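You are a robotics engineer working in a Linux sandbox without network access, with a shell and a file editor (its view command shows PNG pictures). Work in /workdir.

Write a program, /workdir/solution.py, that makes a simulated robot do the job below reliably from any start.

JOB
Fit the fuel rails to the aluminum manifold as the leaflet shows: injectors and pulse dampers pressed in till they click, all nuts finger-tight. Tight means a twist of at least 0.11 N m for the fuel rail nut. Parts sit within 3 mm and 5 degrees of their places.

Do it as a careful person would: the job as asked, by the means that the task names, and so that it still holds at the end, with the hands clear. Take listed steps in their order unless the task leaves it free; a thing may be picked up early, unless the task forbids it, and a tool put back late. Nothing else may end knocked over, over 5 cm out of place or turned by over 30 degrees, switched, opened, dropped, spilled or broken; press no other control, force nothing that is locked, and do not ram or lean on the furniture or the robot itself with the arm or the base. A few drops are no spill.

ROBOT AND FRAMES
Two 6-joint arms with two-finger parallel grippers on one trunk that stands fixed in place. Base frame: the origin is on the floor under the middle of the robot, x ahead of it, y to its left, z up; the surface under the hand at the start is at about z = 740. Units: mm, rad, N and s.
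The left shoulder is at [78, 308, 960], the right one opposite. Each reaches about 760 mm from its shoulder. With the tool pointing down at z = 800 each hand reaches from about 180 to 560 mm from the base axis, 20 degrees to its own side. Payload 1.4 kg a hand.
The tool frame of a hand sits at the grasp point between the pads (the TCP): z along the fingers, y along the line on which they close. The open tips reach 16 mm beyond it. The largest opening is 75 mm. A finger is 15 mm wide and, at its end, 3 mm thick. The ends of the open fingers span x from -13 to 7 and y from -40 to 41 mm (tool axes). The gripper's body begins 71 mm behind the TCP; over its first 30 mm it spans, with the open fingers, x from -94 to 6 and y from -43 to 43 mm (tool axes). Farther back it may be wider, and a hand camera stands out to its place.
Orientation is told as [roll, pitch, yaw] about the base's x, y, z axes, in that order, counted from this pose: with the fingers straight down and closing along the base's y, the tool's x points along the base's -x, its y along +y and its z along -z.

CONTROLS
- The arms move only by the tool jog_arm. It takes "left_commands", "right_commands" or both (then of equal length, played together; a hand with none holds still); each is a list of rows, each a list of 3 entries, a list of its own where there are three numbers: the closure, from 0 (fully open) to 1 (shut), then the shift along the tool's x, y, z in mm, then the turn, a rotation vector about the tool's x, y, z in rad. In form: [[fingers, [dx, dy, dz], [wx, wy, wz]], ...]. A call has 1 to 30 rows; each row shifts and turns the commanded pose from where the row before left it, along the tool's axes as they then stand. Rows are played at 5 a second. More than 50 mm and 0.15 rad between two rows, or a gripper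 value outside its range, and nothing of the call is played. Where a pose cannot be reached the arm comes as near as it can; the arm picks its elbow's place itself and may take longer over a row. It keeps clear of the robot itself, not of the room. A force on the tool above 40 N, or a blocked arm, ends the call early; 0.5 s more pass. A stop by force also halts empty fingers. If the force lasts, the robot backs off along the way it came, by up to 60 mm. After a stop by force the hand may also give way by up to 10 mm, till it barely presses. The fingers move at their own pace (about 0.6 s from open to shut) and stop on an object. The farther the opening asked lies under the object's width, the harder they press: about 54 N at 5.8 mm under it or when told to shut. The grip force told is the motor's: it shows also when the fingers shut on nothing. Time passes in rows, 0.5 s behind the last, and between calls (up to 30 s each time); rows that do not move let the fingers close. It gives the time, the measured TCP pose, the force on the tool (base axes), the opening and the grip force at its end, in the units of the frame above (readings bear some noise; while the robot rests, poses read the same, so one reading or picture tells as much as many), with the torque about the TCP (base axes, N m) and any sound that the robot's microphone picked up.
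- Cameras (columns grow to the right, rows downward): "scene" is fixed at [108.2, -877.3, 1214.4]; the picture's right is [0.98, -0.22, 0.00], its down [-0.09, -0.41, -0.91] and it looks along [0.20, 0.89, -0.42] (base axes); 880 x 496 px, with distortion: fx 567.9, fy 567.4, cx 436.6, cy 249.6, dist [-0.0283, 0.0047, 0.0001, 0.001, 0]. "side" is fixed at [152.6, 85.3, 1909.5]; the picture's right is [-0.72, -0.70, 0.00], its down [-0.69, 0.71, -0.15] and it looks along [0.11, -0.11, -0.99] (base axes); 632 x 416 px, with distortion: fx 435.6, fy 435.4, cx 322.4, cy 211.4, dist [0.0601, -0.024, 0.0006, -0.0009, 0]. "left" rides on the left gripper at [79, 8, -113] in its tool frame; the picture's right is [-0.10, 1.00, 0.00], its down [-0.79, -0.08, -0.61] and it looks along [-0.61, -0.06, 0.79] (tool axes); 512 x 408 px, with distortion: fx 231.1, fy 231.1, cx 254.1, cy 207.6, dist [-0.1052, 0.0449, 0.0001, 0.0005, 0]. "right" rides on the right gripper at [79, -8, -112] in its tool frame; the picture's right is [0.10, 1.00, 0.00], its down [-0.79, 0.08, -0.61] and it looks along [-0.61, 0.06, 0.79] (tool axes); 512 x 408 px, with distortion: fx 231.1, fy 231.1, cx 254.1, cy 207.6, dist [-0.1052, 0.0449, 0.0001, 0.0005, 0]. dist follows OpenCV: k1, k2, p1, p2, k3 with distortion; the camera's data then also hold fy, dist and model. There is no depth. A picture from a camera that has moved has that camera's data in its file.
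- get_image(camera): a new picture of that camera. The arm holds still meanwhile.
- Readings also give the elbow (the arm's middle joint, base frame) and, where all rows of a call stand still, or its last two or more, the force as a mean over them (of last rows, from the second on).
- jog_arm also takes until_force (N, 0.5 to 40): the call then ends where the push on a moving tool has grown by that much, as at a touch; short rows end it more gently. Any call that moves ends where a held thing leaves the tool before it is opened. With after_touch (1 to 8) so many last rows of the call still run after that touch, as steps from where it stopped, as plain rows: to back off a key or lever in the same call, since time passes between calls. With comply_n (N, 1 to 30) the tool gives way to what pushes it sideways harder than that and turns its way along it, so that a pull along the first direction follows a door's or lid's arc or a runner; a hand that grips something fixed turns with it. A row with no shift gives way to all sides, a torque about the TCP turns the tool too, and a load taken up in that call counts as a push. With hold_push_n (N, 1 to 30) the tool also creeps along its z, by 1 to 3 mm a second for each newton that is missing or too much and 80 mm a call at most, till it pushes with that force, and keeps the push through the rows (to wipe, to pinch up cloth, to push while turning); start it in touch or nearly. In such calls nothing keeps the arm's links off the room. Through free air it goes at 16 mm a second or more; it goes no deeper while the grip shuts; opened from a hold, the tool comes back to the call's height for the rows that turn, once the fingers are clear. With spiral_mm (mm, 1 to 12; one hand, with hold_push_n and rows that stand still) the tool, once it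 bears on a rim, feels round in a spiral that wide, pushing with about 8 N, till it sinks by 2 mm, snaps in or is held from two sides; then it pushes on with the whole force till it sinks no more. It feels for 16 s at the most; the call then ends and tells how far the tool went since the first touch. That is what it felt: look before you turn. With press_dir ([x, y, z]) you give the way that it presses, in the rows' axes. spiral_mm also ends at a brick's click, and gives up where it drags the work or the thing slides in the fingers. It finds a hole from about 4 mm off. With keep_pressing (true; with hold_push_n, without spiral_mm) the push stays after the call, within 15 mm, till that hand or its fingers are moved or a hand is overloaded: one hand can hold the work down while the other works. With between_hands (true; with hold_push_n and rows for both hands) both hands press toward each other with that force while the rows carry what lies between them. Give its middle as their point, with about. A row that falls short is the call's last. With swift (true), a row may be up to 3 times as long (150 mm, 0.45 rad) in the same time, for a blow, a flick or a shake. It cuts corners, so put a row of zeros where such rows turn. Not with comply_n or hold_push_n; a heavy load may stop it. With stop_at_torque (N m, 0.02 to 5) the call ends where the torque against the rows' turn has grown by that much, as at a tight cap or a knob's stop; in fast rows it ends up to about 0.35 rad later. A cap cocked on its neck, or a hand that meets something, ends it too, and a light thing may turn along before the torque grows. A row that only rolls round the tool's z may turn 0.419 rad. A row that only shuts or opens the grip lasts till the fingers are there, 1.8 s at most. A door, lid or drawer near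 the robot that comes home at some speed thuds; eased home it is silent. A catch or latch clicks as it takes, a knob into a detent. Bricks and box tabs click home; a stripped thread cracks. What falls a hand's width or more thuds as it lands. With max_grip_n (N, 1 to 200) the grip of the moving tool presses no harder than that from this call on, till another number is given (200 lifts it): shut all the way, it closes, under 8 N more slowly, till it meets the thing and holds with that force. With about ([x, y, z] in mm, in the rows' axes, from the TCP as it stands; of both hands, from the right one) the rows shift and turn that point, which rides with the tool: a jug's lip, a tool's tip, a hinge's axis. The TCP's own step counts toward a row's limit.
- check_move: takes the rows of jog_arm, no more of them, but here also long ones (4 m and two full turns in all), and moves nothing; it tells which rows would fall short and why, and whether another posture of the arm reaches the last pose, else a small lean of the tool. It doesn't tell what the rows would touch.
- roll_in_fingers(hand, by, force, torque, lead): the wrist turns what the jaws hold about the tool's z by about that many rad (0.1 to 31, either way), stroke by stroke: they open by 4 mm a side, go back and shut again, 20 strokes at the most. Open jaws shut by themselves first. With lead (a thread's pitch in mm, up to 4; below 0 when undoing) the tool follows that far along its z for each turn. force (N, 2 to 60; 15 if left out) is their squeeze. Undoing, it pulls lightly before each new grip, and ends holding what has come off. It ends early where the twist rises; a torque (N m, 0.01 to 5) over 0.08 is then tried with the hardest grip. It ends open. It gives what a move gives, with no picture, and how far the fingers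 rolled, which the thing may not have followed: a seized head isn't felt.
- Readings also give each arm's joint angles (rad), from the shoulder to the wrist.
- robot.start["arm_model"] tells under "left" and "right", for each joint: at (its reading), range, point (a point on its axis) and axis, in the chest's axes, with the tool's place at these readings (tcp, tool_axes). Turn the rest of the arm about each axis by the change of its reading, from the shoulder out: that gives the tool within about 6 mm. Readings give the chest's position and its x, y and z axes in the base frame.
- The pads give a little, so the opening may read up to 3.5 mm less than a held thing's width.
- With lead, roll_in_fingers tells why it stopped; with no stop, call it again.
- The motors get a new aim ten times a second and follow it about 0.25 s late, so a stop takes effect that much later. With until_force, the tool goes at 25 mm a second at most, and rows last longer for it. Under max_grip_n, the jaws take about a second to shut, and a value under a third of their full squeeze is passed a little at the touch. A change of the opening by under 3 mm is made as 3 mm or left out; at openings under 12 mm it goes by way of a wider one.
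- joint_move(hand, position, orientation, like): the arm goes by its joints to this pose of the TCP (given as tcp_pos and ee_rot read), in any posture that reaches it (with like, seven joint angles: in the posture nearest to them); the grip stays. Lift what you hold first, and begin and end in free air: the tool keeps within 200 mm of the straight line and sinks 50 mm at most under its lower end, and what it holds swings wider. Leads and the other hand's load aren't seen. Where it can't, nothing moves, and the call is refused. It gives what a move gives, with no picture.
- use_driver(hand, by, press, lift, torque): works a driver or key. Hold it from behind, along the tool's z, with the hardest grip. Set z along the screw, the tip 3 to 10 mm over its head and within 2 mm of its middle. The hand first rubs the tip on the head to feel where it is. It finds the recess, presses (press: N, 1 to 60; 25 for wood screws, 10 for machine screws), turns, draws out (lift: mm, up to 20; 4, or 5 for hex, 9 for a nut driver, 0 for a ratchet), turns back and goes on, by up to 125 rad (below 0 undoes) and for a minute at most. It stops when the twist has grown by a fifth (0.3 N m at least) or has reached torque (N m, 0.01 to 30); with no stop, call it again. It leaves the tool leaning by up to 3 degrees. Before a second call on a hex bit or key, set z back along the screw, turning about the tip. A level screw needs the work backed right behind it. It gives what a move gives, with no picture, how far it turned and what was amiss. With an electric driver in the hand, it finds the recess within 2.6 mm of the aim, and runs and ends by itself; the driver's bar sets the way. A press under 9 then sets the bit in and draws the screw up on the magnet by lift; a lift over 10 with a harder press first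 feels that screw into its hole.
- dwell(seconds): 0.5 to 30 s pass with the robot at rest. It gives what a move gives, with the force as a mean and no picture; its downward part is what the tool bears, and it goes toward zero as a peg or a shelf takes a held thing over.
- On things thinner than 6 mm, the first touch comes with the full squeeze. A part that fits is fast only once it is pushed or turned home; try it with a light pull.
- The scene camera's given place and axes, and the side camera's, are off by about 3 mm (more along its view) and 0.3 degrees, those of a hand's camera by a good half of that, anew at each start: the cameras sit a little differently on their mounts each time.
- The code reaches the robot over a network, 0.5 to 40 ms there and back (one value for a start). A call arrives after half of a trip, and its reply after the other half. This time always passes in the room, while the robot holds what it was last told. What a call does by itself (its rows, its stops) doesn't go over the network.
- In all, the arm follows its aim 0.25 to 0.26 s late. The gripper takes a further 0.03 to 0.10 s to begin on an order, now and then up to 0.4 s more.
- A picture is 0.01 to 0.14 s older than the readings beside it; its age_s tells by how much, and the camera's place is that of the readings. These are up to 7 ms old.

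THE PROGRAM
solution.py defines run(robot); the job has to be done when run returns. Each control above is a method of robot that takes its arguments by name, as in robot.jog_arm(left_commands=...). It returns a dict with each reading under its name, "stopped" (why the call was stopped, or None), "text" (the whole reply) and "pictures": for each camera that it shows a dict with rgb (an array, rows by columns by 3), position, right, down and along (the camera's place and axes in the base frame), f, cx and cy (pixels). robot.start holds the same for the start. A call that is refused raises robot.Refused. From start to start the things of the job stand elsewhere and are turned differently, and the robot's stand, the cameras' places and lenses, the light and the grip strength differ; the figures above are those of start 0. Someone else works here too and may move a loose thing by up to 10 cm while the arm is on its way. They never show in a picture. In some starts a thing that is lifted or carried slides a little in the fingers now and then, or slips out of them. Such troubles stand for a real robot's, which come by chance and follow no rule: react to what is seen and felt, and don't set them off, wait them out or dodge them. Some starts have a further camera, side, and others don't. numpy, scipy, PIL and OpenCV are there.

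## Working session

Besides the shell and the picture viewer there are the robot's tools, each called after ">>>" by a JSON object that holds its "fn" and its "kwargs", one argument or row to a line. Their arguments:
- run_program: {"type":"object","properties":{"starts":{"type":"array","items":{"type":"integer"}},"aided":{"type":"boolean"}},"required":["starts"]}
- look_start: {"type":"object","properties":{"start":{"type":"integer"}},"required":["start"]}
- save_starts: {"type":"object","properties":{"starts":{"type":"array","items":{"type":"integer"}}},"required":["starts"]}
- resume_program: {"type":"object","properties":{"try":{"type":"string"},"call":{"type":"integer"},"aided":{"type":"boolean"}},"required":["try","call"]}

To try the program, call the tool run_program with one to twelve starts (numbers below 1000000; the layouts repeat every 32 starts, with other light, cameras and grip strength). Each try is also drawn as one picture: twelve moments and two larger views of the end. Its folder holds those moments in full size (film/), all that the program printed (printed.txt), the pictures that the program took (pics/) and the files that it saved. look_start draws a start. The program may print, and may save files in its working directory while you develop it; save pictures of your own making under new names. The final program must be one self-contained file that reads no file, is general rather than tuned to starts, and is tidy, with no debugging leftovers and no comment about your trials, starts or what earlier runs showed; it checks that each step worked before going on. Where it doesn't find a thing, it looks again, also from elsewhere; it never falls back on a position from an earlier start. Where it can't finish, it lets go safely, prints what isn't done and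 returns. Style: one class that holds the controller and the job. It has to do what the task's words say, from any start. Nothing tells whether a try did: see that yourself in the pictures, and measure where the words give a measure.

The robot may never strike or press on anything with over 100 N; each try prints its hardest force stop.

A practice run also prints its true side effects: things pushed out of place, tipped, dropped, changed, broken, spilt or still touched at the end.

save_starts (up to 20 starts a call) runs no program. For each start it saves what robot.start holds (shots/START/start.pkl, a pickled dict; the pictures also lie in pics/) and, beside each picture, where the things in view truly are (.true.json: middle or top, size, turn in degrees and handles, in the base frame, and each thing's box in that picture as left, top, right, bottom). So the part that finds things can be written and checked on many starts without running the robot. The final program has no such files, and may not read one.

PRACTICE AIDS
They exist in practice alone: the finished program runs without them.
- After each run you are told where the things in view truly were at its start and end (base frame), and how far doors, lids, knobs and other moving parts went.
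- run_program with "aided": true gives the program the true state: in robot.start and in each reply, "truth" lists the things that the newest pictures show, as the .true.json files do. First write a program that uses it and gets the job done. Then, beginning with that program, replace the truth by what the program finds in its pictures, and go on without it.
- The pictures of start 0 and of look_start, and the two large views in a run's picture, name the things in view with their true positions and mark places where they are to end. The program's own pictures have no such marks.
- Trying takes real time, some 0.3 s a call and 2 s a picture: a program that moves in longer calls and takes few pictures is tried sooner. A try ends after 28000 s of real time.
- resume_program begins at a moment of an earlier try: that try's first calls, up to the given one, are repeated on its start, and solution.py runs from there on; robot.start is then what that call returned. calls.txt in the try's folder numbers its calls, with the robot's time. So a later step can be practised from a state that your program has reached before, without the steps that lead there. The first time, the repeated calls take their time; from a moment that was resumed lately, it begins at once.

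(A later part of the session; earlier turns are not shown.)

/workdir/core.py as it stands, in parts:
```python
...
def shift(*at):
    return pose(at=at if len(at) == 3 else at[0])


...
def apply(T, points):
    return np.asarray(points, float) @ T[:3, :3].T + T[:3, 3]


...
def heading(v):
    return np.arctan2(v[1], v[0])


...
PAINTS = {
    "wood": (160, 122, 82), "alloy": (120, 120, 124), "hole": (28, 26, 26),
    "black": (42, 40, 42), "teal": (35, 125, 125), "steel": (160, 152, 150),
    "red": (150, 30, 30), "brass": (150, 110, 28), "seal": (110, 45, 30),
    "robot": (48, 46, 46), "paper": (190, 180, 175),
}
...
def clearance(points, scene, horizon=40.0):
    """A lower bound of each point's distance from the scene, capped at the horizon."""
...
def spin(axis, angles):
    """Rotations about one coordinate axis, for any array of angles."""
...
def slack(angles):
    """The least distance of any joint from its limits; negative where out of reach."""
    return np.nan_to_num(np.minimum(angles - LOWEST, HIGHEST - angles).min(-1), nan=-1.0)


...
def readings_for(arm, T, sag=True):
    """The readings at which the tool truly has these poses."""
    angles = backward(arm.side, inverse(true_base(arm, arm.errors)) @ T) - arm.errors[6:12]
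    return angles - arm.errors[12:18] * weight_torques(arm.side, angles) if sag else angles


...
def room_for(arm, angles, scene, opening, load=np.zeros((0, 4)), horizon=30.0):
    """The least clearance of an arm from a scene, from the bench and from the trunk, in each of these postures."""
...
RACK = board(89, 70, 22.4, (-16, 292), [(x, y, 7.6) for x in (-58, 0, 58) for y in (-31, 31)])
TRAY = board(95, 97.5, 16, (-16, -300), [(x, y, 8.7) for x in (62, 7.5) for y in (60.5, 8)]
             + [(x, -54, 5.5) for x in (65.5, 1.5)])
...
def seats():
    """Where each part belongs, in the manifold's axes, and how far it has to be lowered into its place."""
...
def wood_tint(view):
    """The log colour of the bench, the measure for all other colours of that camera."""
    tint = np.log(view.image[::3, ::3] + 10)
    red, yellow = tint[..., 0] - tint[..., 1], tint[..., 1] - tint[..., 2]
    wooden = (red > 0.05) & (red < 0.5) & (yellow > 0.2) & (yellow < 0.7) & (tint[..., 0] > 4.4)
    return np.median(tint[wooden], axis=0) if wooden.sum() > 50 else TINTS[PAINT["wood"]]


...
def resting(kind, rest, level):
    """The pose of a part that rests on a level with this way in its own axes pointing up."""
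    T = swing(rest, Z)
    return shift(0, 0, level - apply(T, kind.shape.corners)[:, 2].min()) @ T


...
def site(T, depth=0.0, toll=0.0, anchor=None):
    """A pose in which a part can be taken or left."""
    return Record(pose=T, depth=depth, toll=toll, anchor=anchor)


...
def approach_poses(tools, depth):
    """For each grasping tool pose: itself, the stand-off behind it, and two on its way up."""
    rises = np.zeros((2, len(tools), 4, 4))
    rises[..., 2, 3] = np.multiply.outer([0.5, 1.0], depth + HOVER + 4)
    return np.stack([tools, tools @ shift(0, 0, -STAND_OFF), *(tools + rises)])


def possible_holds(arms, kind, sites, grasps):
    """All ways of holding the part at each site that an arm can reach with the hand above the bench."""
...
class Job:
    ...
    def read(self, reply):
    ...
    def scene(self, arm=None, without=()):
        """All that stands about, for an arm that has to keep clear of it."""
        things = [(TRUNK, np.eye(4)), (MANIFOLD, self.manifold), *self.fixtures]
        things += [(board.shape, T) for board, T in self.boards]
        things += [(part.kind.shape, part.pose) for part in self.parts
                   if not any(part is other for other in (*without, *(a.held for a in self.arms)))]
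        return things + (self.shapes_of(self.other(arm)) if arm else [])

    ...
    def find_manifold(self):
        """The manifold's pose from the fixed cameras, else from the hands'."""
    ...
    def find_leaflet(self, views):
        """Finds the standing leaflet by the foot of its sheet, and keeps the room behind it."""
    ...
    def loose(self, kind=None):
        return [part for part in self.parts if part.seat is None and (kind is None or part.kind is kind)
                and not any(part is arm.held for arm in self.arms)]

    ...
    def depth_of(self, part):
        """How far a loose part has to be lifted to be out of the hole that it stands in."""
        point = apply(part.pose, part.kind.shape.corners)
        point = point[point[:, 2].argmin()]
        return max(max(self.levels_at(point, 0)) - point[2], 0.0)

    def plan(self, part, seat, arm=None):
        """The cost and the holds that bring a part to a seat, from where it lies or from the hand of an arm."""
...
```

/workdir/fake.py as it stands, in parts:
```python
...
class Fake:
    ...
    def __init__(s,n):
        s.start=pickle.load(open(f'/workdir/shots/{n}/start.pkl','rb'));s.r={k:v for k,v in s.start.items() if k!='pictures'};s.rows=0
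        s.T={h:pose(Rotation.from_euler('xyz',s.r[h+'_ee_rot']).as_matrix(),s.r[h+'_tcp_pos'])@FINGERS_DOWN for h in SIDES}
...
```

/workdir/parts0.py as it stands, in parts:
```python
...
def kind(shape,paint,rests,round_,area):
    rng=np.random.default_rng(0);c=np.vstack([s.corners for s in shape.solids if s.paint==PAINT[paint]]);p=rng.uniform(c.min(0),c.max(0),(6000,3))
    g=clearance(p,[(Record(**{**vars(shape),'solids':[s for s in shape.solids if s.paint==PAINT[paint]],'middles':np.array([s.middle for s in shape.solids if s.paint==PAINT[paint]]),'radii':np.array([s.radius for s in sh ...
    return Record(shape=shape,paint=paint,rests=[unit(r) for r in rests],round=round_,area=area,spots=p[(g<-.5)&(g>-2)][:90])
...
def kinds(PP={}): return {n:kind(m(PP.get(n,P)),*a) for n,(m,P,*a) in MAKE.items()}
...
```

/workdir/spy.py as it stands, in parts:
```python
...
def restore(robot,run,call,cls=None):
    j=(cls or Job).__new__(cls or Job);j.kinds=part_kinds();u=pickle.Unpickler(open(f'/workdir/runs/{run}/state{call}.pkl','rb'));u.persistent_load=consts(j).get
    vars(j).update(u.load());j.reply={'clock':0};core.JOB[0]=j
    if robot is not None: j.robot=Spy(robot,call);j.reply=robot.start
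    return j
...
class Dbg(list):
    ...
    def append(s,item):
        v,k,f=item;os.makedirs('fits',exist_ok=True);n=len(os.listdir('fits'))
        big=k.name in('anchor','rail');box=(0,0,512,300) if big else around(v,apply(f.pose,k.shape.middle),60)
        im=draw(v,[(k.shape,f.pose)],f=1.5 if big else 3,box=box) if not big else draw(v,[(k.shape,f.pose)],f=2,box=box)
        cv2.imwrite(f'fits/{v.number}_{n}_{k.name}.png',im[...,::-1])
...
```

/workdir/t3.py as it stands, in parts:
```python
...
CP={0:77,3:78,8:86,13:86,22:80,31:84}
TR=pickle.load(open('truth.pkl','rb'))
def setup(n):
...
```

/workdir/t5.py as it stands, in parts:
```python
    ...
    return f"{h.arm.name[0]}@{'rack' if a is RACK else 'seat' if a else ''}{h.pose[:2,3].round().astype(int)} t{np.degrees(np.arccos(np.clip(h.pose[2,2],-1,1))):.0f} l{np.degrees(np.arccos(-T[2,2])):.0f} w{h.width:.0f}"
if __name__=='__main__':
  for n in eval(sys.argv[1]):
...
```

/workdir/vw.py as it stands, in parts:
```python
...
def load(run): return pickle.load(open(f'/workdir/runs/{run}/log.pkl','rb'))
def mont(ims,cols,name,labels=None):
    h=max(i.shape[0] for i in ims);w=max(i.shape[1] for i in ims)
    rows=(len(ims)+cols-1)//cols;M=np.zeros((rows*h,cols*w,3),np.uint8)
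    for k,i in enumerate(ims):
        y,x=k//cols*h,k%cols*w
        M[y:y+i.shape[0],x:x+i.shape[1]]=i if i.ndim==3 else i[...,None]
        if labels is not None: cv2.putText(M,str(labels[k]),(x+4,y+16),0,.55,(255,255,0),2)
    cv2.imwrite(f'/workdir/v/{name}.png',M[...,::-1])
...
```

```bash
cd /workdir; sed -n '/PLAN/,$p' runs/016_start0/out.txt | grep -v settle | cut -c1-220
```

```text
 196 #92 PLAN [ 3.83 14.92 15.17   inf  9.93  9.93] l@[385 313] t0 l24 w28.9 | l@seat[465 -38] t0 l24 w28.9
 204 #94    drift [-0.42  0.76  0.05]
 205 #96    drift [-0.42  0.76 -0.05]
 206 #98    drift [-0.42  0.76  0.05]
 206 #100    drift [-0.37  0.76 -0.08]
 207 #101    confirm injector 0.62 [-1.3   0.08  0.61]
 210 #103    shut 28.5 28.9 [ 0.29  0.41 -1.14]
 212 #105    grasp 0 0.55 131 [ 0.13 -0.12  0.31] [-0.05 -0.09  0.19]
 212 #105 TAKEN True
 212 #105 PLAN 1.5 l@seat[465 -38] t0 l24 w28.5
 217 #107    anchor 0.76 422 [ 0.85 -1.49  0.26 -0.08 -0.16  0.15]
 217 #107    grasp 0 0.62 133 [ 0.09 -0.03 -0.1 ] [-0.34 -0.38 -0.88]
 221 #110    feel 0 0 [ -0.82  -0.12 -11.78   0.1    0.05  -0.13] [ 1.6 -1.9  2.8]
 222 #111    down [-0.93 -1.27  1.86  0.06 -0.15 -0.03] [ 4.  -4.   6.8]
 223 #112    press 8.0 [-1.24  0.64 -1.5   0.07  0.32 -0.09] [ 2.5 -1.8  9.1]
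 223 #113 jog_arm None >> heard: snap
 224 #113    press 16.0 [-3.84 -0.76 -5.31  0.14  0.66 -0.32] [ 1.5 -1.5 16. ]
 228 #116 DONE True
 228 #117 TRUTH [([466.0, -46.0, 790.0], -87.0, 0)]
 228 #117 CHECKPOINT 117 
 228 #117 PLAN [14.96 15.2    inf  9.94  9.94] l@[368 506] t91 l35 w29.8 | l@rack[384 374] t0 l57 w29.8 | l@rack[384 374] t0 l40 w28.9 | l@seat[465  52] t0 l40 w28.9
 237 #119    confirm injector 0.51 [ 0.91 -0.38  0.52]
 240 #121    shut 29.1 29.8 [ 0.56  0.84 -0.42]
 242 #123    grasp 0 0.57 102 [ 0.88 -0.32  0.18] [-2.57  1.23  1.06]
 242 #123 TAKEN True
 242 #123 PLAN 6.4 l@rack[326 374] t0 l58 w29.1 | l@rack[326 374] t0 l40 w28.9 | l@seat[465  52] t0 l40 w28.9
 250 #126    anchor 0.71 110 [-0.07  1.28  0.51  0.01 -0.01 -0.08]
 250 #126    grasp 7 0.53 102 [-0.35 -0.27  0.53] [-1.08 -0.23  0.28]
 256 #132    feel 0 0 [ 0.47  0.24 -8.11  0.2  -0.11  0.01] [-2.2 -2.9  3.2]
 257 #133    down [ 0.49  1.01  0.65  0.42 -0.08  0.06] [-2.8 -3.1  3.4]
 260 #135 DONE True
 260 #136 TRUTH [([466.0, -46.0, 790.0], -87.0, 0), ([333.0, 373.0, 780.0], 2.0, 0)]
 260 #136 CHECKPOINT 136 
 260 #136 PLAN [14.97 15.2    inf  3.84  9.94] l@[326 375] t0 l40 w28.9 | l@seat[465  52] t0 l40 w28.9
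 271 #139    confirm injector 0.49 [ 0.53 -2.46  0.15]
 274 #141    shut 28.5 28.9 [-0.72  0.96 -0.22]
 276 #143    grasp 7 0.45 149 [-0.13 -0.02  0.78] [-0.9   0.67 -0.08]
 276 #143 TAKEN True
 276 #143 PLAN 1.5 l@seat[465  52] t0 l39 w28.5
 283 #145    anchor 0.74 390 [ 0.75  0.12  0.32 -0.14  0.01 -0.03]
 283 #145    grasp 0 0.61 146 [ 0.23 -0.08 -0.64] [0.14 0.39 0.23]
 290 #152    feel 0 0 [-1.14 -0.83 -8.23 -0.08  0.12 -0.2 ] [-0.7 -0.2  2.7]
 291 #153    down [-1.91 -2.37  1.78 -0.13  0.09 -0.28] [-0.3 -0.2  6.2]
 292 #154    press 8.0 [-0.05  2.11 -1.04 -0.04  0.38  0.22] [ 0.4 -0.4  6.3]
 294 #155    press 16.0 [-3.36  0.44 -4.83 -0.09  0.76 -0.48] [-0.4 -0.1 14.7]
 294 #156 jog_arm None >> heard: snap
 295 #156    press 24.0 [ -7.39   1.62 -10.41   0.24   1.62  -0.86] [-3.2  1.  22.6]
 299 #159 DONE True
 299 #160 TRUTH [([466.0, -46.0, 790.0], -87.0, 0), ([466.0, 44.0, 790.0], -89.0, 0)]
 299 #160 CHECKPOINT 160 
 299 #160 PLAN [14.97 15.2    inf  9.94] l@[482 520] t91 l35 w29.8 | l@rack[384 374] t0 l57 w29.8 | l@rack[384 374] t0 l40 w28.9 | l@seat[465 142] t0 l40 w28.9
 309 #162    confirm injector 0.56 [ 0.8  -1.    0.49]
 313 #165    shut 29.1 29.8 [ 0.39 -0.22 -0.45]
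 314 #167    grasp 0 0.6 102 [ 0.66 -0.31  0.46] [-2.76  1.76  1.34]
 314 #167 TAKEN True
 314 #167 PLAN 6.4 l@rack[326 374] t0 l59 w29.1 | l@rack[326 374] t0 l40 w28.9 | l@seat[465 142] t0 l40 w28.9
 323 #170    anchor 0.7 112 [ 0.1   1.32  0.65  0.01 -0.   -0.07]
 323 #170    grasp 7 0.54 101 [-0.07 -0.29  0.28] [-1.18 -0.38  0.4 ]
 331 #177    feel 0 0 [ 0.26  0.43 -9.37  0.44 -0.61  0.09] [-1.2 -3.3  2.8]
 332 #178    down [ 0.4   0.9   0.42  0.61 -0.73  0.17] [-2.2 -3.9  5.2]
 334 #180 DONE True
 334 #181 TRUTH [([333.0, 372.0, 780.0], 2.0, 0), ([466.0, -46.0, 790.0], -87.0, 0), ([466.0, 44.0, 790.0], -89.0, 0)]
 334 #181 CHECKPOINT 181 
 334 #181 PLAN [14.96 15.2    inf  3.84] l@[326 375] t0 l40 w28.9 | l@seat[465 142] t0 l40 w28.9
 345 #184    confirm injector 0.49 [-0.21 -3.04  0.25]
 348 #186    shut 28.8 28.9 [ 0.22 -0.23 -0.43]
 350 #188    grasp 7 0.45 149 [-0.16 -0.09  0.55] [-0.03  1.11  0.45]
 350 #188 TAKEN True
 350 #188 PLAN 1.5 l@seat[465 142] t0 l39 w28.8
 357 #190    anchor 0.75 332 [ 0.6   0.02 -0.11 -0.   -0.02  0.05]
 357 #190    grasp 0 0.61 146 [ 0.19  0.06 -0.65] [-0.05  0.5  -0.13]
 360 #193    feel 0 0 [ 2.73 -1.8  -0.78 -0.36 -0.58 -0.11] [-3.5  0.7  8.3]
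 368 #200    feel 1.7 0 [-0.4  -0.29 -9.16 -0.01  0.37 -0.12] [0.1 1.1 2.9]
 369 #201    down [-0.2   0.15  1.87 -0.15  0.25 -0.09] [-1.4  0.2  6.2]
 370 #202    press 8.0 [-2.05 -0.56 -1.39  0.06  0.38 -0.14] [-1.3 -1.2  7.9]
 372 #203    press 16.0 [-4.11 -2.08 -4.55  0.03  0.63 -0.62] [-0.8 -1.1 15.1]
 372 #204 jog_arm None >> heard: snap
 373 #204    press 24.0 [ -9.75  -1.38 -10.42   0.21   1.5   -0.94] [-2.7 -1.1 23.9]
 377 #207 DONE True
 377 #208 TRUTH [([466.0, 134.0, 790.0], -89.0, 0), ([466.0, -46.0, 790.0], -87.0, 0), ([466.0, 44.0, 790.0], -89.0, 0)]
 377 #208 CHECKPOINT 208 
 377 #208 PLAN [14.95 15.19   inf] l@[268 247] t91 l6 w29.8 | l@[258 546] t91 l6 w29.8 | l@[258 546] t91 l41 w29.8 | l@rack[442 312] t0 l50 w29.8 | l@rack[442 312] t0 l12 w28.9 | l@seat[333 -38] t0 l12 w28.9
 386 #210    confirm injector 0.64 [ 2.15 -1.18  0.4 ]
 390 #213    shut 29.1 29.8 [-0.43  0.68 -0.7 ]
 391 #215    grasp 0 0.71 163 [-1.28  0.03  0.22] [ 0.21 -0.17  0.85]
 391 #215 TAKEN True
 391 #215 PLAN 11.6 l@[258 546] t91 l6 w29.1 | l@[258 546] t91 l41 w29.8 | l@rack[442 312] t0 l50 w29.8 | l@rack[442 312] t0 l12 w28.9 | l@seat[333 -38] t0 l12 w28.9
 396 #217    grasp 0 0.72 163 [-0.11 -0.01  0.16] [0.35 0.06 0.06]
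 398 #218    down [ 2.12 -0.4   1.02  0.24 -0.12  0.1 ] [ 0.3 -1.7  6.3]
 400 #220 DONE True
 400 #221 TRUTH [([466.0, 134.0, 790.0], -89.0, 0), ([466.0, -46.0, 790.0], -87.0, 0), ([466.0, 44.0, 790.0], -89.0, 0)]
 400 #221 CHECKPOINT 221 
 400 #221 PLAN [ 9.9 15.2  inf] l@[258 546] t91 l41 w29.8 | l@rack[442 312] t0 l50 w29.8 | l@rack[442 312] t0 l12 w28.9 | l@seat[333 -38] t0 l12 w28.9
 406 #223    confirm injector 0.61 [ 2.53 -0.86  0.49]
 411 #227    shut 29.1 29.8 [-1.24  2.35 -9.47]
 412 #229    grasp 0 0.64 141 [-0.36 -0.01 -0.49] [-0.45 -0.01  0.5 ]
 412 #229 TAKEN True
 412 #229 PLAN 6.4 l@rack[442 312] t0 l50 w29.1 | l@rack[442 312] t0 l12 w28.9 | l@seat[333 -38] t0 l12 w28.9
 420 #232    anchor 0.49 110 [-0.44  0.78  0.39  0.02  0.01 -0.01]
 420 #232    grasp 7 0.48 138 [-0.5  -0.01  0.42] [0.22 0.7  0.47]
 426 #238    feel 0 0 [ 0.23  0.79 -8.64  0.19 -0.24 -0.03] [ 1.  -0.1  1.8]
 428 #239    down [ 0.11  0.34  0.64 -0.34 -0.27  0.31] [-1.3 -0.7  4.8]
 431 #241 DONE True
 431 #242 TRUTH [([466.0, 134.0, 790.0], -89.0, 0), ([448.0, 311.0, 780.0], 6.0, 0), ([466.0, -46.0, 790.0], -87.0, 0), ([466.0, 44.0, 790.0], -89.0, 0)]
 431 #242 CHECKPOINT 242 
 431 #242 PLAN [ 3.87 15.22   inf] l@[442 313] t0 l12 w28.9 | l@seat[333 -38] t0 l12 w28.9
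 442 #245    confirm injector 0.65 [0.58 0.4  0.11]
 445 #247    shut 28.8 28.9 [-0.29 -0.74  0.77]
 446 #249    grasp 7 0.54 126 [-0.84 -0.18  0.18] [ 0.52 -0.93  1.95]
 446 #249 TAKEN True
 446 #249 PLAN 1.5 l@seat[333 -38] t0 l13 w28.8
 456 #252    anchor 0.71 596 [ 0.29 -0.62  0.23 -0.12 -0.2   0.22]
 456 #252    grasp 0 0.62 127 [-0.29 -0.01  0.35] [ 0.04  0.34 -0.24]
 463 #258    feel 0 0 [-1.95 -0.56 -9.85  0.03  0.18  0.07] [0.1 0.2 2.6]
 464 #259    down [-0.09  0.18  2.11 -0.13  0.27  0.32] [ 0.3 -0.3  5.3]
 465 #260    press 8.0 [-2.61 -0.62 -0.57  0.17  0.19 -0.28] [-0.9  0.3  6.3]
 466 #261    press 16.0 [-4.22  0.09 -2.73  0.37  0.5  -0.57] [-1.2 -0.5 14.5]
 466 #262 jog_arm None >> heard: snap
 468 #262    press 24.0 [-6.36  1.17 -6.02  0.69  0.91 -0.64] [-0.4 -1.1 22.9]
 472 #265 DONE True
 472 #266 TRUTH [([466.0, 134.0, 790.0], -89.0, 0), ([334.0, -46.0, 790.0], -88.0, 0), ([466.0, -46.0, 790.0], -87.0, 0), ([466.0, 44.0, 790.0], -89.0, 0)]
 472 #266 CHECKPOINT 266 
 472 #266 PLAN [15.22   inf] l@[568 268] t91 l6 w29.8 | l@[375 474] t91 l6 w29.8 | l@[375 474] t91 l35 w29.8 | l@rack[384 374] t0 l57 w29.8 | l@rack[384 374] t0 l12 w28.9 | l@seat[333  52] t0 l12 w28.9
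 484 #269    confirm injector 0.48 [ 1.06 -2.43 -0.04]
 489 #273    shut 29.1 29.8 [ 1.21  0.24 -0.61]
 490 #275    grasp 7 0.47 124 [-0.85  0.06  1.49] [-0.55  1.7  -0.72]
 490 #275 TAKEN True
 490 #275 PLAN 11.7 l@[375 474] t91 l5 w29.1 | l@[375 474] t91 l35 w29.8 | l@rack[384 374] t0 l57 w29.8 | l@rack[384 374] t0 l12 w28.9 | l@seat[333  52] t0 l12 w28.9
 496 #277    grasp 0 0.59 124 [-0.46 -0.03  0.63] [-0.13 -0.08 -0.1 ]
 497 #278    down [ 0.58  0.36  0.91  0.11 -0.01 -0.14] [-0.1 -1.6  4.8]
 500 #280 DONE True
 500 #281 TRUTH [([466.0, 134.0, 790.0], -89.0, 0), ([334.0, -46.0, 790.0], -88.0, 0), ([466.0, -46.0, 790.0], -87.0, 0), ([466.0, 44.0, 790.0], -89.0, 0)]
 500 #281 CHECKPOINT 281 
 500 #281 PLAN [9.93  inf] l@[375 474] t91 l35 w29.8 | l@rack[384 374] t0 l57 w29.8 | l@rack[384 374] t0 l12 w28.9 | l@seat[333  52] t0 l12 w28.9
 513 #284    confirm injector 0.59 [-0.27 -0.42  0.26]
 517 #288    shut 29.1 29.8 [ 1.7   0.24 -2.12]
 519 #290    grasp 0 0.6 156 [-0.65  0.   -0.1 ] [0.32 0.04 0.95]
 519 #290 TAKEN True
 519 #290 PLAN 6.4 l@rack[384 374] t0 l57 w29.1 | l@rack[384 374] t0 l12 w28.9 | l@seat[333  52] t0 l12 w28.9
 528 #293    anchor 0.3 134 [-0.91  0.06  0.23  0.04 -0.04 -0.03]
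 528 #293    grasp 0 0.56 155 [-0.6   0.07  1.12] [-0.07  0.74 -0.05]
 528 #293 DONE False
 528 #294 TRUTH [([466.0, 134.0, 790.0], -89.0, 0), ([389.0, 379.0, 807.0], 36.0, 1), ([334.0, -46.0, 790.0], -88.0, 0), ([466.0, -46.0, 790.0], -87.0, 0), ([466.0, 44.0, 790.0], -89.0, 0)]
 528 #294 CHECKPOINT 294 
 528 #294 PLAN 6.4 l@rack[384 374] t0 l56 w29.1 | l@rack[384 374] t0 l12 w28.9 | l@seat[333  52] t0 l12 w28.9
 530 #296    anchor 0.3 138 [ 0.08  0.23  2.01 -0.   -0.08 -0.03]
 530 #296    grasp 0 0.56 149 [-0.42  0.02  0.98] [0.39 0.51 0.22]
 530 #296 DONE False
 530 #297 TRUTH [([466.0, 134.0, 790.0], -89.0, 0), ([388.0, 378.0, 804.0], 36.0, 1), ([334.0, -46.0, 790.0], -88.0, 0), ([466.0, -46.0, 790.0], -87.0, 0), ([466.0, 44.0, 790.0], -89.0, 0)]
 530 #297 CHECKPOINT 297 
 530 #297 PLAN 6.4 l@rack[384 374] t0 l56 w29.1 | l@rack[384 374] t0 l12 w28.9 | l@seat[333  52] t0 l12 w28.9
 532 #299    anchor 0.31 138 [-0.18 -0.36  1.36 -0.01 -0.02 -0.01]
 532 #299    grasp 0 0.56 151 [-0.22  0.02  0.32] [0.57 0.07 0.51]
 532 #299 DONE False
 532 #300 TRUTH [([466.0, 134.0, 790.0], -89.0, 0), ([388.0, 376.0, 803.0], 36.0, 2), ([334.0, -46.0, 790.0], -88.0, 0), ([466.0, -46.0, 790.0], -87.0, 0), ([466.0, 44.0, 790.0], -89.0, 0)]
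 532 #300 CHECKPOINT 300 
 532 #300 PLAN 6.4 l@rack[384 374] t0 l56 w29.1 | l@rack[384 374] t0 l12 w28.9 | l@seat[333  52] t0 l12 w28.9
 533 #302    anchor 0.31 137 [-1.03 -0.63  0.47  0.01  0.03  0.  ]
 533 #302    grasp 0 0.56 151 [-0.07  0.06  0.17] [ 0.1   0.16 -0.08]
 533 #302 DONE False
 533 #303 TRUTH [([466.0, 134.0, 790.0], -89.0, 0), ([389.0, 377.0, 805.0], 35.0, 2), ([334.0, -46.0, 790.0], -88.0, 0), ([466.0, -46.0, 790.0], -87.0, 0), ([466.0, 44.0, 790.0], -89.0, 0)]
 533 #303 CHECKPOINT 303 
 533 #303 PLAN 6.4 l@rack[384 374] t0 l55 w29.1 | l@rack[384 374] t0 l12 w28.9 | l@seat[333  52] t0 l12 w28.9
 535 #305    anchor 0.32 136 [-0.95 -0.6   0.25  0.02  0.02 -0.  ]
 535 #305    grasp 0 0.56 151 [-0.07  0.05  0.24] [ 0.12 -0.03 -0.04]
 535 #305 DONE False
 535 #306 TRUTH [([466.0, 134.0, 790.0], -89.0, 0), ([390.0, 377.0, 806.0], 35.0, 2), ([334.0, -46.0, 790.0], -88.0, 0), ([466.0, -46.0, 790.0], -87.0, 0), ([466.0, 44.0, 790.0], -89.0, 0)]
 535 #306 CHECKPOINT 306 
 535 #306 PLAN 6.4 l@rack[384 374] t0 l55 w29.1 | l@rack[384 374] t0 l12 w28.9 | l@seat[333  52] t0 l12 w28.9
 537 #308    anchor 0.31 138 [-0.85 -0.71  0.36  0.01  0.01 -0.  ]
 537 #308    grasp 1 0.56 150 [-0.05  0.03 -0.12] [0.56 0.18 0.55]
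 537 #308 DONE False
 537 #309 TRUTH [([466.0, 134.0, 790.0], -89.0, 0), ([390.0, 377.0, 805.0], 35.0, 2), ([334.0, -46.0, 790.0], -88.0, 0), ([466.0, -46.0, 790.0], -87.0, 0), ([466.0, 44.0, 790.0], -89.0, 0)]
 537 #309 CHECKPOINT 309 
 537 #309 PLAN 6.4 l@rack[384 374] t0 l55 w29.1 | l@rack[384 374] t0 l12 w28.9 | l@seat[333  52] t0 l12 w28.9
 538 #311    anchor 0.32 136 [-0.58  0.23  0.47  0.03 -0.01 -0.01]
 538 #311    grasp 0 0.57 152 [-0.03  0.07  0.11] [ 0.15 -0.15  0.  ]
 538 #311 DONE False
 538 #312 TRUTH [([466.0, 134.0, 790.0], -89.0, 0), ([390.0, 376.0, 805.0], 34.0, 2), ([334.0, -46.0, 790.0], -88.0, 0), ([466.0, -46.0, 790.0], -87.0, 0), ([466.0, 44.0, 790.0], -89.0, 0)]
 538 #312 CHECKPOINT 312 
 538 #312 PLAN 6.4 l@rack[384 374] t0 l55 w29.1 | l@rack[384 374] t0 l12 w28.9 | l@seat[333  52] t0 l12 w28.9
 540 #314    anchor 0.31 137 [-0.21  0.1   0.62  0.03 -0.05 -0.03]
 540 #314    grasp 0 0.56 152 [-0.02  0.03  0.03] [0.29 0.05 0.32]
 540 #314 DONE False
 540 #315 TRUTH [([466.0, 134.0, 790.0], -89.0, 0), ([390.0, 377.0, 805.0], 34.0, 2), ([334.0, -46.0, 790.0], -88.0, 0), ([466.0, -46.0, 790.0], -87.0, 0), ([466.0, 44.0, 790.0], -89.0, 0)]
 540 #315 CHECKPOINT 315 
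 540 #315 PLAN 6.4 l@rack[384 374] t0 l55 w29.1 | l@rack[384 374] t0 l12 w28.9 | l@seat[333  52] t0 l12 w28.9
 541 #317    anchor 0.32 138 [-0.52 -0.63  0.44  0.01  0.   -0.01]
 541 #317    grasp 0 0.57 152 [-0.04  0.05 -0.07] [0.54 0.02 0.42]
 541 #317 DONE False
 541 #318 TRUTH [([466.0, 134.0, 790.0], -89.0, 0), ([390.0, 377.0, 804.0], 34.0, 2), ([334.0, -46.0, 790.0], -88.0, 0), ([466.0, -46.0, 790.0], -87.0, 0), ([466.0, 44.0, 790.0], -89.0, 0)]
 541 #318 CHECKPOINT 318 
 541 #318 PLAN 6.4 l@rack[384 374] t0 l55 w29.1 | l@rack[384 374] t0 l12 w28.9 | l@seat[333  52] t0 l12 w28.9
 543 #320    anchor 0.31 139 [-0.98 -0.12  0.49  0.02  0.01 -0.01]
 543 #320    grasp 0 0.57 152 [-0.05  0.1   0.  ] [0.17 0.28 0.04]
 543 #320 DONE False
 543 #321 TRUTH [([466.0, 134.0, 790.0], -89.0, 0), ([391.0, 376.0, 805.0], 33.0, 2), ([334.0, -46.0, 790.0], -88.0, 0), ([466.0, -46.0, 790.0], -87.0, 0), ([466.0, 44.0, 790.0], -89.0, 0)]
 543 #321 CHECKPOINT 321 
 543 #321 PLAN 6.4 l@rack[384 374] t0 l55 w29.1 | l@rack[384 374] t0 l12 w28.9 | l@seat[333  52] t0 l12 w28.9
 544 #323    anchor 0.32 140 [ 0.51 -0.24  2.16 -0.02 -0.05 -0.01]
 544 #323    grasp 0 0.58 152 [-0.02  0.07 -0.03] [0.51 0.01 0.42]
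 544 #323 DONE False
 544 #324 TRUTH [([466.0, 134.0, 790.0], -89.0, 0), ([390.0, 376.0, 804.0], 33.0, 2), ([334.0, -46.0, 790.0], -88.0, 0), ([466.0, -46.0, 790.0], -87.0, 0), ([466.0, 44.0, 790.0], -89.0, 0)]
 544 #324 CHECKPOINT 324 
```

```bash
cd /workdir; export OMP_NUM_THREADS=1; grep -E "PLAN|TAKEN|DONE|Error" runs/016_start3/out.txt | cut -c1-130 | tail -4; sed -n '/#223 /,/#227 /p' runs/016_start0/out.txt | cut -c1-150; cat > t7.py <<'E'
from spy import *
TR=pickle.load(open('truth.pkl','rb'))
def world(n,base=('016_start0',92)):
    "a job with the true layout n"
    j=restore(None,*base);s=pickle.load(open(f'shots/{n}/start.pkl','rb'));j.robot=Record(start=s,calls=0);lg=core.log;core.log=lambda *a:0
    V=j.find_manifold();j.manifold=shift(*(j.manifold[:2,3]/50).round()*50,740)
    for v in V: v.wood=wood_tint(v)
    j.find_leaflet(V);core.log=lg
    j.boards=[(b,j.manifold@shift(*b.usual,0)) for b in (RACK,TRAY)];j.parts=[]
    for t in TR[n]:
        k=j.kinds[[x for x in ('injector','spacer','nut','damper','rail') if x in t['name']][0]]
        if t['tilt']<20: T=spin(2,np.radians(t['yaw']));z=t['foot_top_z'][0]
        elif t['tilt']>160: T=spin(0,np.pi);z=t['foot_top_z'][1]
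        else:
            T=resting(k,k.rests[1] if k.name=='injector' else k.rests[-1],740);z=T[2,3]
            if k.name=='injector': T=spin(2,np.radians(t['yaw'])-heading(T[:3,0]))@T
        T[2,3]=z;T[:2,3]+=np.array(t['centre'][:2])-apply(T,k.shape.middle)[:2]
        j.parts.append(Record(kind=k,pose=T,seat=None,mishaps=0,merit=1,worth=1))
    for i,(b,T) in enumerate(j.boards):
        for d in sorted(itertools.product(range(-30,31,6),repeat=2),key=lambda d:np.hypot(*d)):
            U=shift(*d,0)@T
            if min(clearance(apply(p.pose,p.kind.spots),[(b.shape,U)]).min() for p in j.parts if apply(p.pose,p.kind.shape.corners)[:,2].min()<741)>3: j.boards[i]=(b,U);break
    return j
def draw_world(j,f=1.2,marks=()):
    im=np.full((int(620*f),int(1300*f),3),60,np.uint8);px=lambda p:np.int32(np.c_[650-p[:,1],760-p[:,0]]*f)
    for s,T in sorted(j.scene(),key=lambda x:-x[0].radius):
        for o in s.solids: cv2.fillConvexPoly(im,cv2.convexHull(px(apply(T,o.corners))),list(PAINTS.values())[o.paint])
    for m in marks: cv2.circle(im,tuple(map(int,px(m[None])[0])),int(45*f),(255,255,0),1)
    return im
if __name__=='__main__':
  for n in eval(sys.argv[1]):
    j=world(n);out=[];t=time.time()
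    for name in sys.argv[2].split(','):
        k=j.kinds[name]
        for other in j.kinds:
            if other==name: break
            for s in j.seats[other]:
                if s.part is None:
                    p=(j.loose(j.kinds[other]) or [None])[0]
                    if p: p.pose=j.manifold@s.place;p.seat=s;s.part=p
        for s in j.seats[name]:
            if not j.loose(k): break
            (c,H),p=min(((j.plan(p,s),p) for p in j.loose(k)),key=lambda x:x[0][0])
            out.append(f'{c:.0f}' if H else f'INF{apply(p.pose,k.shape.middle)[:2].round()}{j.seats[name].index(s) if 0 else ""}')
            p.pose=j.manifold@s.place;p.seat=s;s.part=p
        out.append('|')
    print(n,j.manifold[:2,3],*out,f'{time.time()-t:.0f}s',flush=True)
E
(timeout 560 python t7.py "range(0,32,2)" injector > /tmp/a.txt 2>&1 &) ; timeout 560 python t7.py "range(1,32,2)" injector > /tmp/b.txt 2>&1; sleep 5; cat /tmp/a.txt /tmp/b.txt | sort -n
```

```text
 523 #274 DONE True
 523 #275 PLAN [inf inf] 
    log("TAKEN", self.take(part, holds[0]))
IndexError: list index out of range
 406 #223    confirm injector 0.61 [ 2.53 -0.86  0.49]
 410 #226       settle 3 [-7.29  0.98 -6.52]
 411 #227    shut 29.1 29.8 [-1.24  2.35 -9.47]
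              ^^^
    j=(cls or Job).__new__(cls or Job);j.kinds=part_kinds();u=pickle.Unpickler(open(f'/workdir/runs/{run}/state{call}.pkl','rb'));u.persistent_load=consts(j).get
    j=restore(None,*base);s=pickle.load(open(f'shots/{n}/start.pkl','rb'));j.robot=Record(start=s,calls=0);lg=core.log;core.log=lambda *a:0
    j=world(n);out=[];t=time.time()
  File "/workdir/spy.py", line 25, in restore
  File "/workdir/t7.py", line 32, in <module>
  File "/workdir/t7.py", line 5, in world
NameError: name 'Job' is not defined
Traceback (most recent call last):
```

```bash
cd /workdir; export OMP_NUM_THREADS=1; cat > build.py <<'E'
import glob,sys,os
src=''.join(open(f).read() for f in sorted(glob.glob('/workdir/src/*.py')))
if open('/workdir/core.py').read()!=src: open('/workdir/core.py','w').write(src)
E
python build.py; (timeout 560 python t7.py "range(0,32,2)" injector > /tmp/a.txt 2>&1 &) ; timeout 560 python t7.py "range(1,32,2)" injector > /tmp/b.txt 2>&1; sleep 5; cat /tmp/a.txt /tmp/b.txt | sort -n
```

```text
0 [400.  50.] 4 10 5 15 15 INF[278. 370.] | 19s
1 [400. -50.] 10 11 10 15 16 16 | 39s
2 [400.  50.] 10 10 5 15 16 INF[654. 238.] | 17s
3 [400.   0.] 10 10 10 15 15 16 | 40s
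4 [500.  50.] 10 10 5 11 12 11 | 27s
5 [450. 100.] 10 15 11 INF[603. 326.] INF[596. 455.] INF[316. 332.] | 20s
6 [400.  -0.] 10 10 5 11 15 INF[667. 228.] | 14s
7 [400.  -0.] 10 10 6 16 INF[475. 210.] INF[578. 160.] | 17s
8 [ 550. -100.] 10 11 10 INF[709.  66.] INF[690. -66.] INF[628.  78.] | 11s
9 [550.  50.] 10 10 10 INF[704. 454.] INF[662. 307.] INF[590. 502.] | 13s
10 [ 400. -100.] 10 10 6 16 16 INF[309. 100.] | 30s
11 [ 500. -100.] 10 16 INF[429. 282.] INF[657. 238.] INF[533.  76.] INF[628. 115.] | 12s
12 [450.  -0.] 10 10 6 11 INF[443. 387.] INF[607. 182.] | 16s
13 [400.  50.] 10 10 10 10 16 16 | 26s
14 [550. 100.] 10 10 10 INF[477. 295.] INF[685. 136.] INF[706. 246.] | 16s
15 [450.  50.] 10 10 6 11 INF[605. 449.] INF[656. 325.] | 14s
16 [500.  -0.] 10 10 7 11 11 INF[536. 201.] | 24s
17 [400.   0.] 10 10 5 15 INF[376. 197.] INF[556.   3.] | 16s
18 [450.   0.] 10 10 5 11 11 INF[625. 333.] | 16s
19 [ 500. -100.] 10 10 10 10 INF[615. 308.] INF[627. 154.] | 14s
20 [ 400. -100.] 10 10 6 15 15 15 | 41s
21 [400.  50.] 10 15 10 15 16 INF[320. 438.] | 28s
22 [400. 100.] 10 10 10 15 15 16 | 23s
23 [ 450. -100.] 10 10 5 10 INF[661.  99.] 10 | 17s
24 [450. 100.] 10 10 10 10 11 11 | 23s
25 [400. -50.] 10 10 11 17 INF[553.  53.] INF[243. 319.] | 22s
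26 [400. 100.] 10 10 10 15 18 INF[573. 416.] | 18s
27 [450.  -0.] 4 10 10 10 11 11 | 27s
28 [450.  50.] 10 10 6 11 INF[541. 338.] INF[620.  40.] | 15s
29 [500.  50.] 10 10 10 INF[675. 311.] INF[749. 246.] INF[371. 298.] | 17s
30 [400. -50.] 10 10 11 16 INF[577.  89.] INF[414. 146.] | 19s
31 [550. 100.] 10 10 10 INF[677. 177.] INF[676. 329.] INF[424. 373.] | 11s
```

```bash
cd /workdir; export OMP_NUM_THREADS=1; cat > t8.py <<'E'
from t7 import *
def diag(j,p):
    k=p.kind;h=possible_holds(j.arms,k,[site(p.pose)],k.grasps);best=-99;n=0
    for i,a in enumerate(j.arms):
        r=h.arm==i
        if not r.any(): continue
        A=readings_for(a,approach_poses(h.poses[h.rows[r]]@k.grasps[h.grasp[r]],np.zeros(r.sum())+j.depth_of(p)));ok=(slack(A)>0).all(0);n+=ok.sum()
        if ok.any(): best=max(best,room_for(a,A[:,ok],j.scene(without=[p]),k.widths[h.grasp[r]][ok]+PLAY,horizon=8).min(0).max())
    return len(h.arm),n,best
ims=[];W={}
for n in range(32):
    j=world(n);M=[]
    for p in j.parts:
        d=diag(j,p)
        if d[2]<.3: c=apply(p.pose,p.kind.shape.middle);M.append(c);print(n,p.kind.name,c[:2].round(),d[:2],round(d[2],1),end='; ')
    ims.append(draw_world(j,.42,M))
mont(ims[:18],3,'a',range(18))
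E
python t8.py
```

```text
0 injector [278. 370.] (32, np.int64(32)) -3.7; 2 injector [654. 238.] (0, 0) -99; 3 nut [ 405. -414.] (31, np.int64(31)) -0.1; 5 injector [603. 326.] (0, 0) -99; 5 injector [596. 455.] (0, 0) -99; 5 injector [316. 332.] (65, np.int64(65)) -8.8; 6 injector [667. 228.] (0, 0) -99; 7 injector [475. 210.] (29, np.int64(28)) -4.4; 7 injector [578. 160.] (0, 0) -99; 8 spacer [ 751. -386.] (11, np.int64(11)) -11.8; 8 injector [709.  66.] (0, 0) -99; 8 injector [690. -66.] (0, 0) -99; 8 injector [628.  78.] (0, 0) -99; 9 injector [704. 454.] (0, 0) -99; 9 injector [662. 307.] (0, 0) -99; 9 injector [590. 502.] (0, 0) -99; 10 injector [309. 100.] (84, np.int64(84)) -3.6; 11 spacer [633. -98.] (221, np.int64(220)) -6.2; 11 injector [429. 282.] (26, np.int64(21)) -1.9; 11 injector [657. 238.] (0, 0) -99; 11 injector [533.  76.] (0, 0) -99; 11 injector [628. 115.] (0, 0) -99; 12 injector [443. 387.] (19, np.int64(15)) -6.3; 12 injector [607. 182.] (0, 0) -99; 14 injector [477. 295.] (26, np.int64(26)) 0.3; 14 injector [685. 136.] (0, 0) -99; 14 injector [706. 246.] (0, 0) -99; 15 injector [605. 449.] (0, 0) -99; 15 injector [656. 325.] (4, np.int64(0)) -99; 16 injector [536. 201.] (26, np.int64(26)) -5.7; 16 nut [ 414. -414.] (31, np.int64(31)) -0.1; 17 injector [376. 197.] (26, np.int64(24)) -3.1; 17 injector [556.   3.] (1, np.int64(0)) -99; 18 injector [625. 333.] (0, 0) -99; 19 injector [615. 308.] (0, 0) -99; 19 injector [627. 154.] (0, 0) -99; 21 injector [320. 438.] (32, np.int64(32)) -1.9; 23 injector [661.  99.] (0, 0) -99; 23 injector [690.  70.] (12, np.int64(12)) -0.5; 25 injector [553.  53.] (13, np.int64(12)) -0.4; 25 injector [243. 319.] (11, np.int64(11)) -11.9; 26 injector [573. 416.] (2, np.int64(1)) -2.4; 27 injector [604.  32.] (13, np.int64(13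)) -0.5; 28 injector [541. 338.] (58, np.int64(58)) -3.3; 28 injector [620.  40.] (0, 0) -99; 29 injector [675. 311.] (0, 0) -99; 29 injector [749. 246.] (0, 0) -99; 29 injector [371. 298.] (32, np.int64(32)) -3.5; 30 injector [577.  89.] (0, 0) -99; 30 injector [414. 146.] (50, np.int64(48)) -1.8; 30 nut [ 172. -274.] (335, np.int64(324)) -1.5; 31 injector [677. 177.] (4, np.int64(4)) -28.3; 31 injector [676. 329.] (0, 0) -99; 31 injector [424. 373.] (31, np.int64(28)) -1.1; 
```

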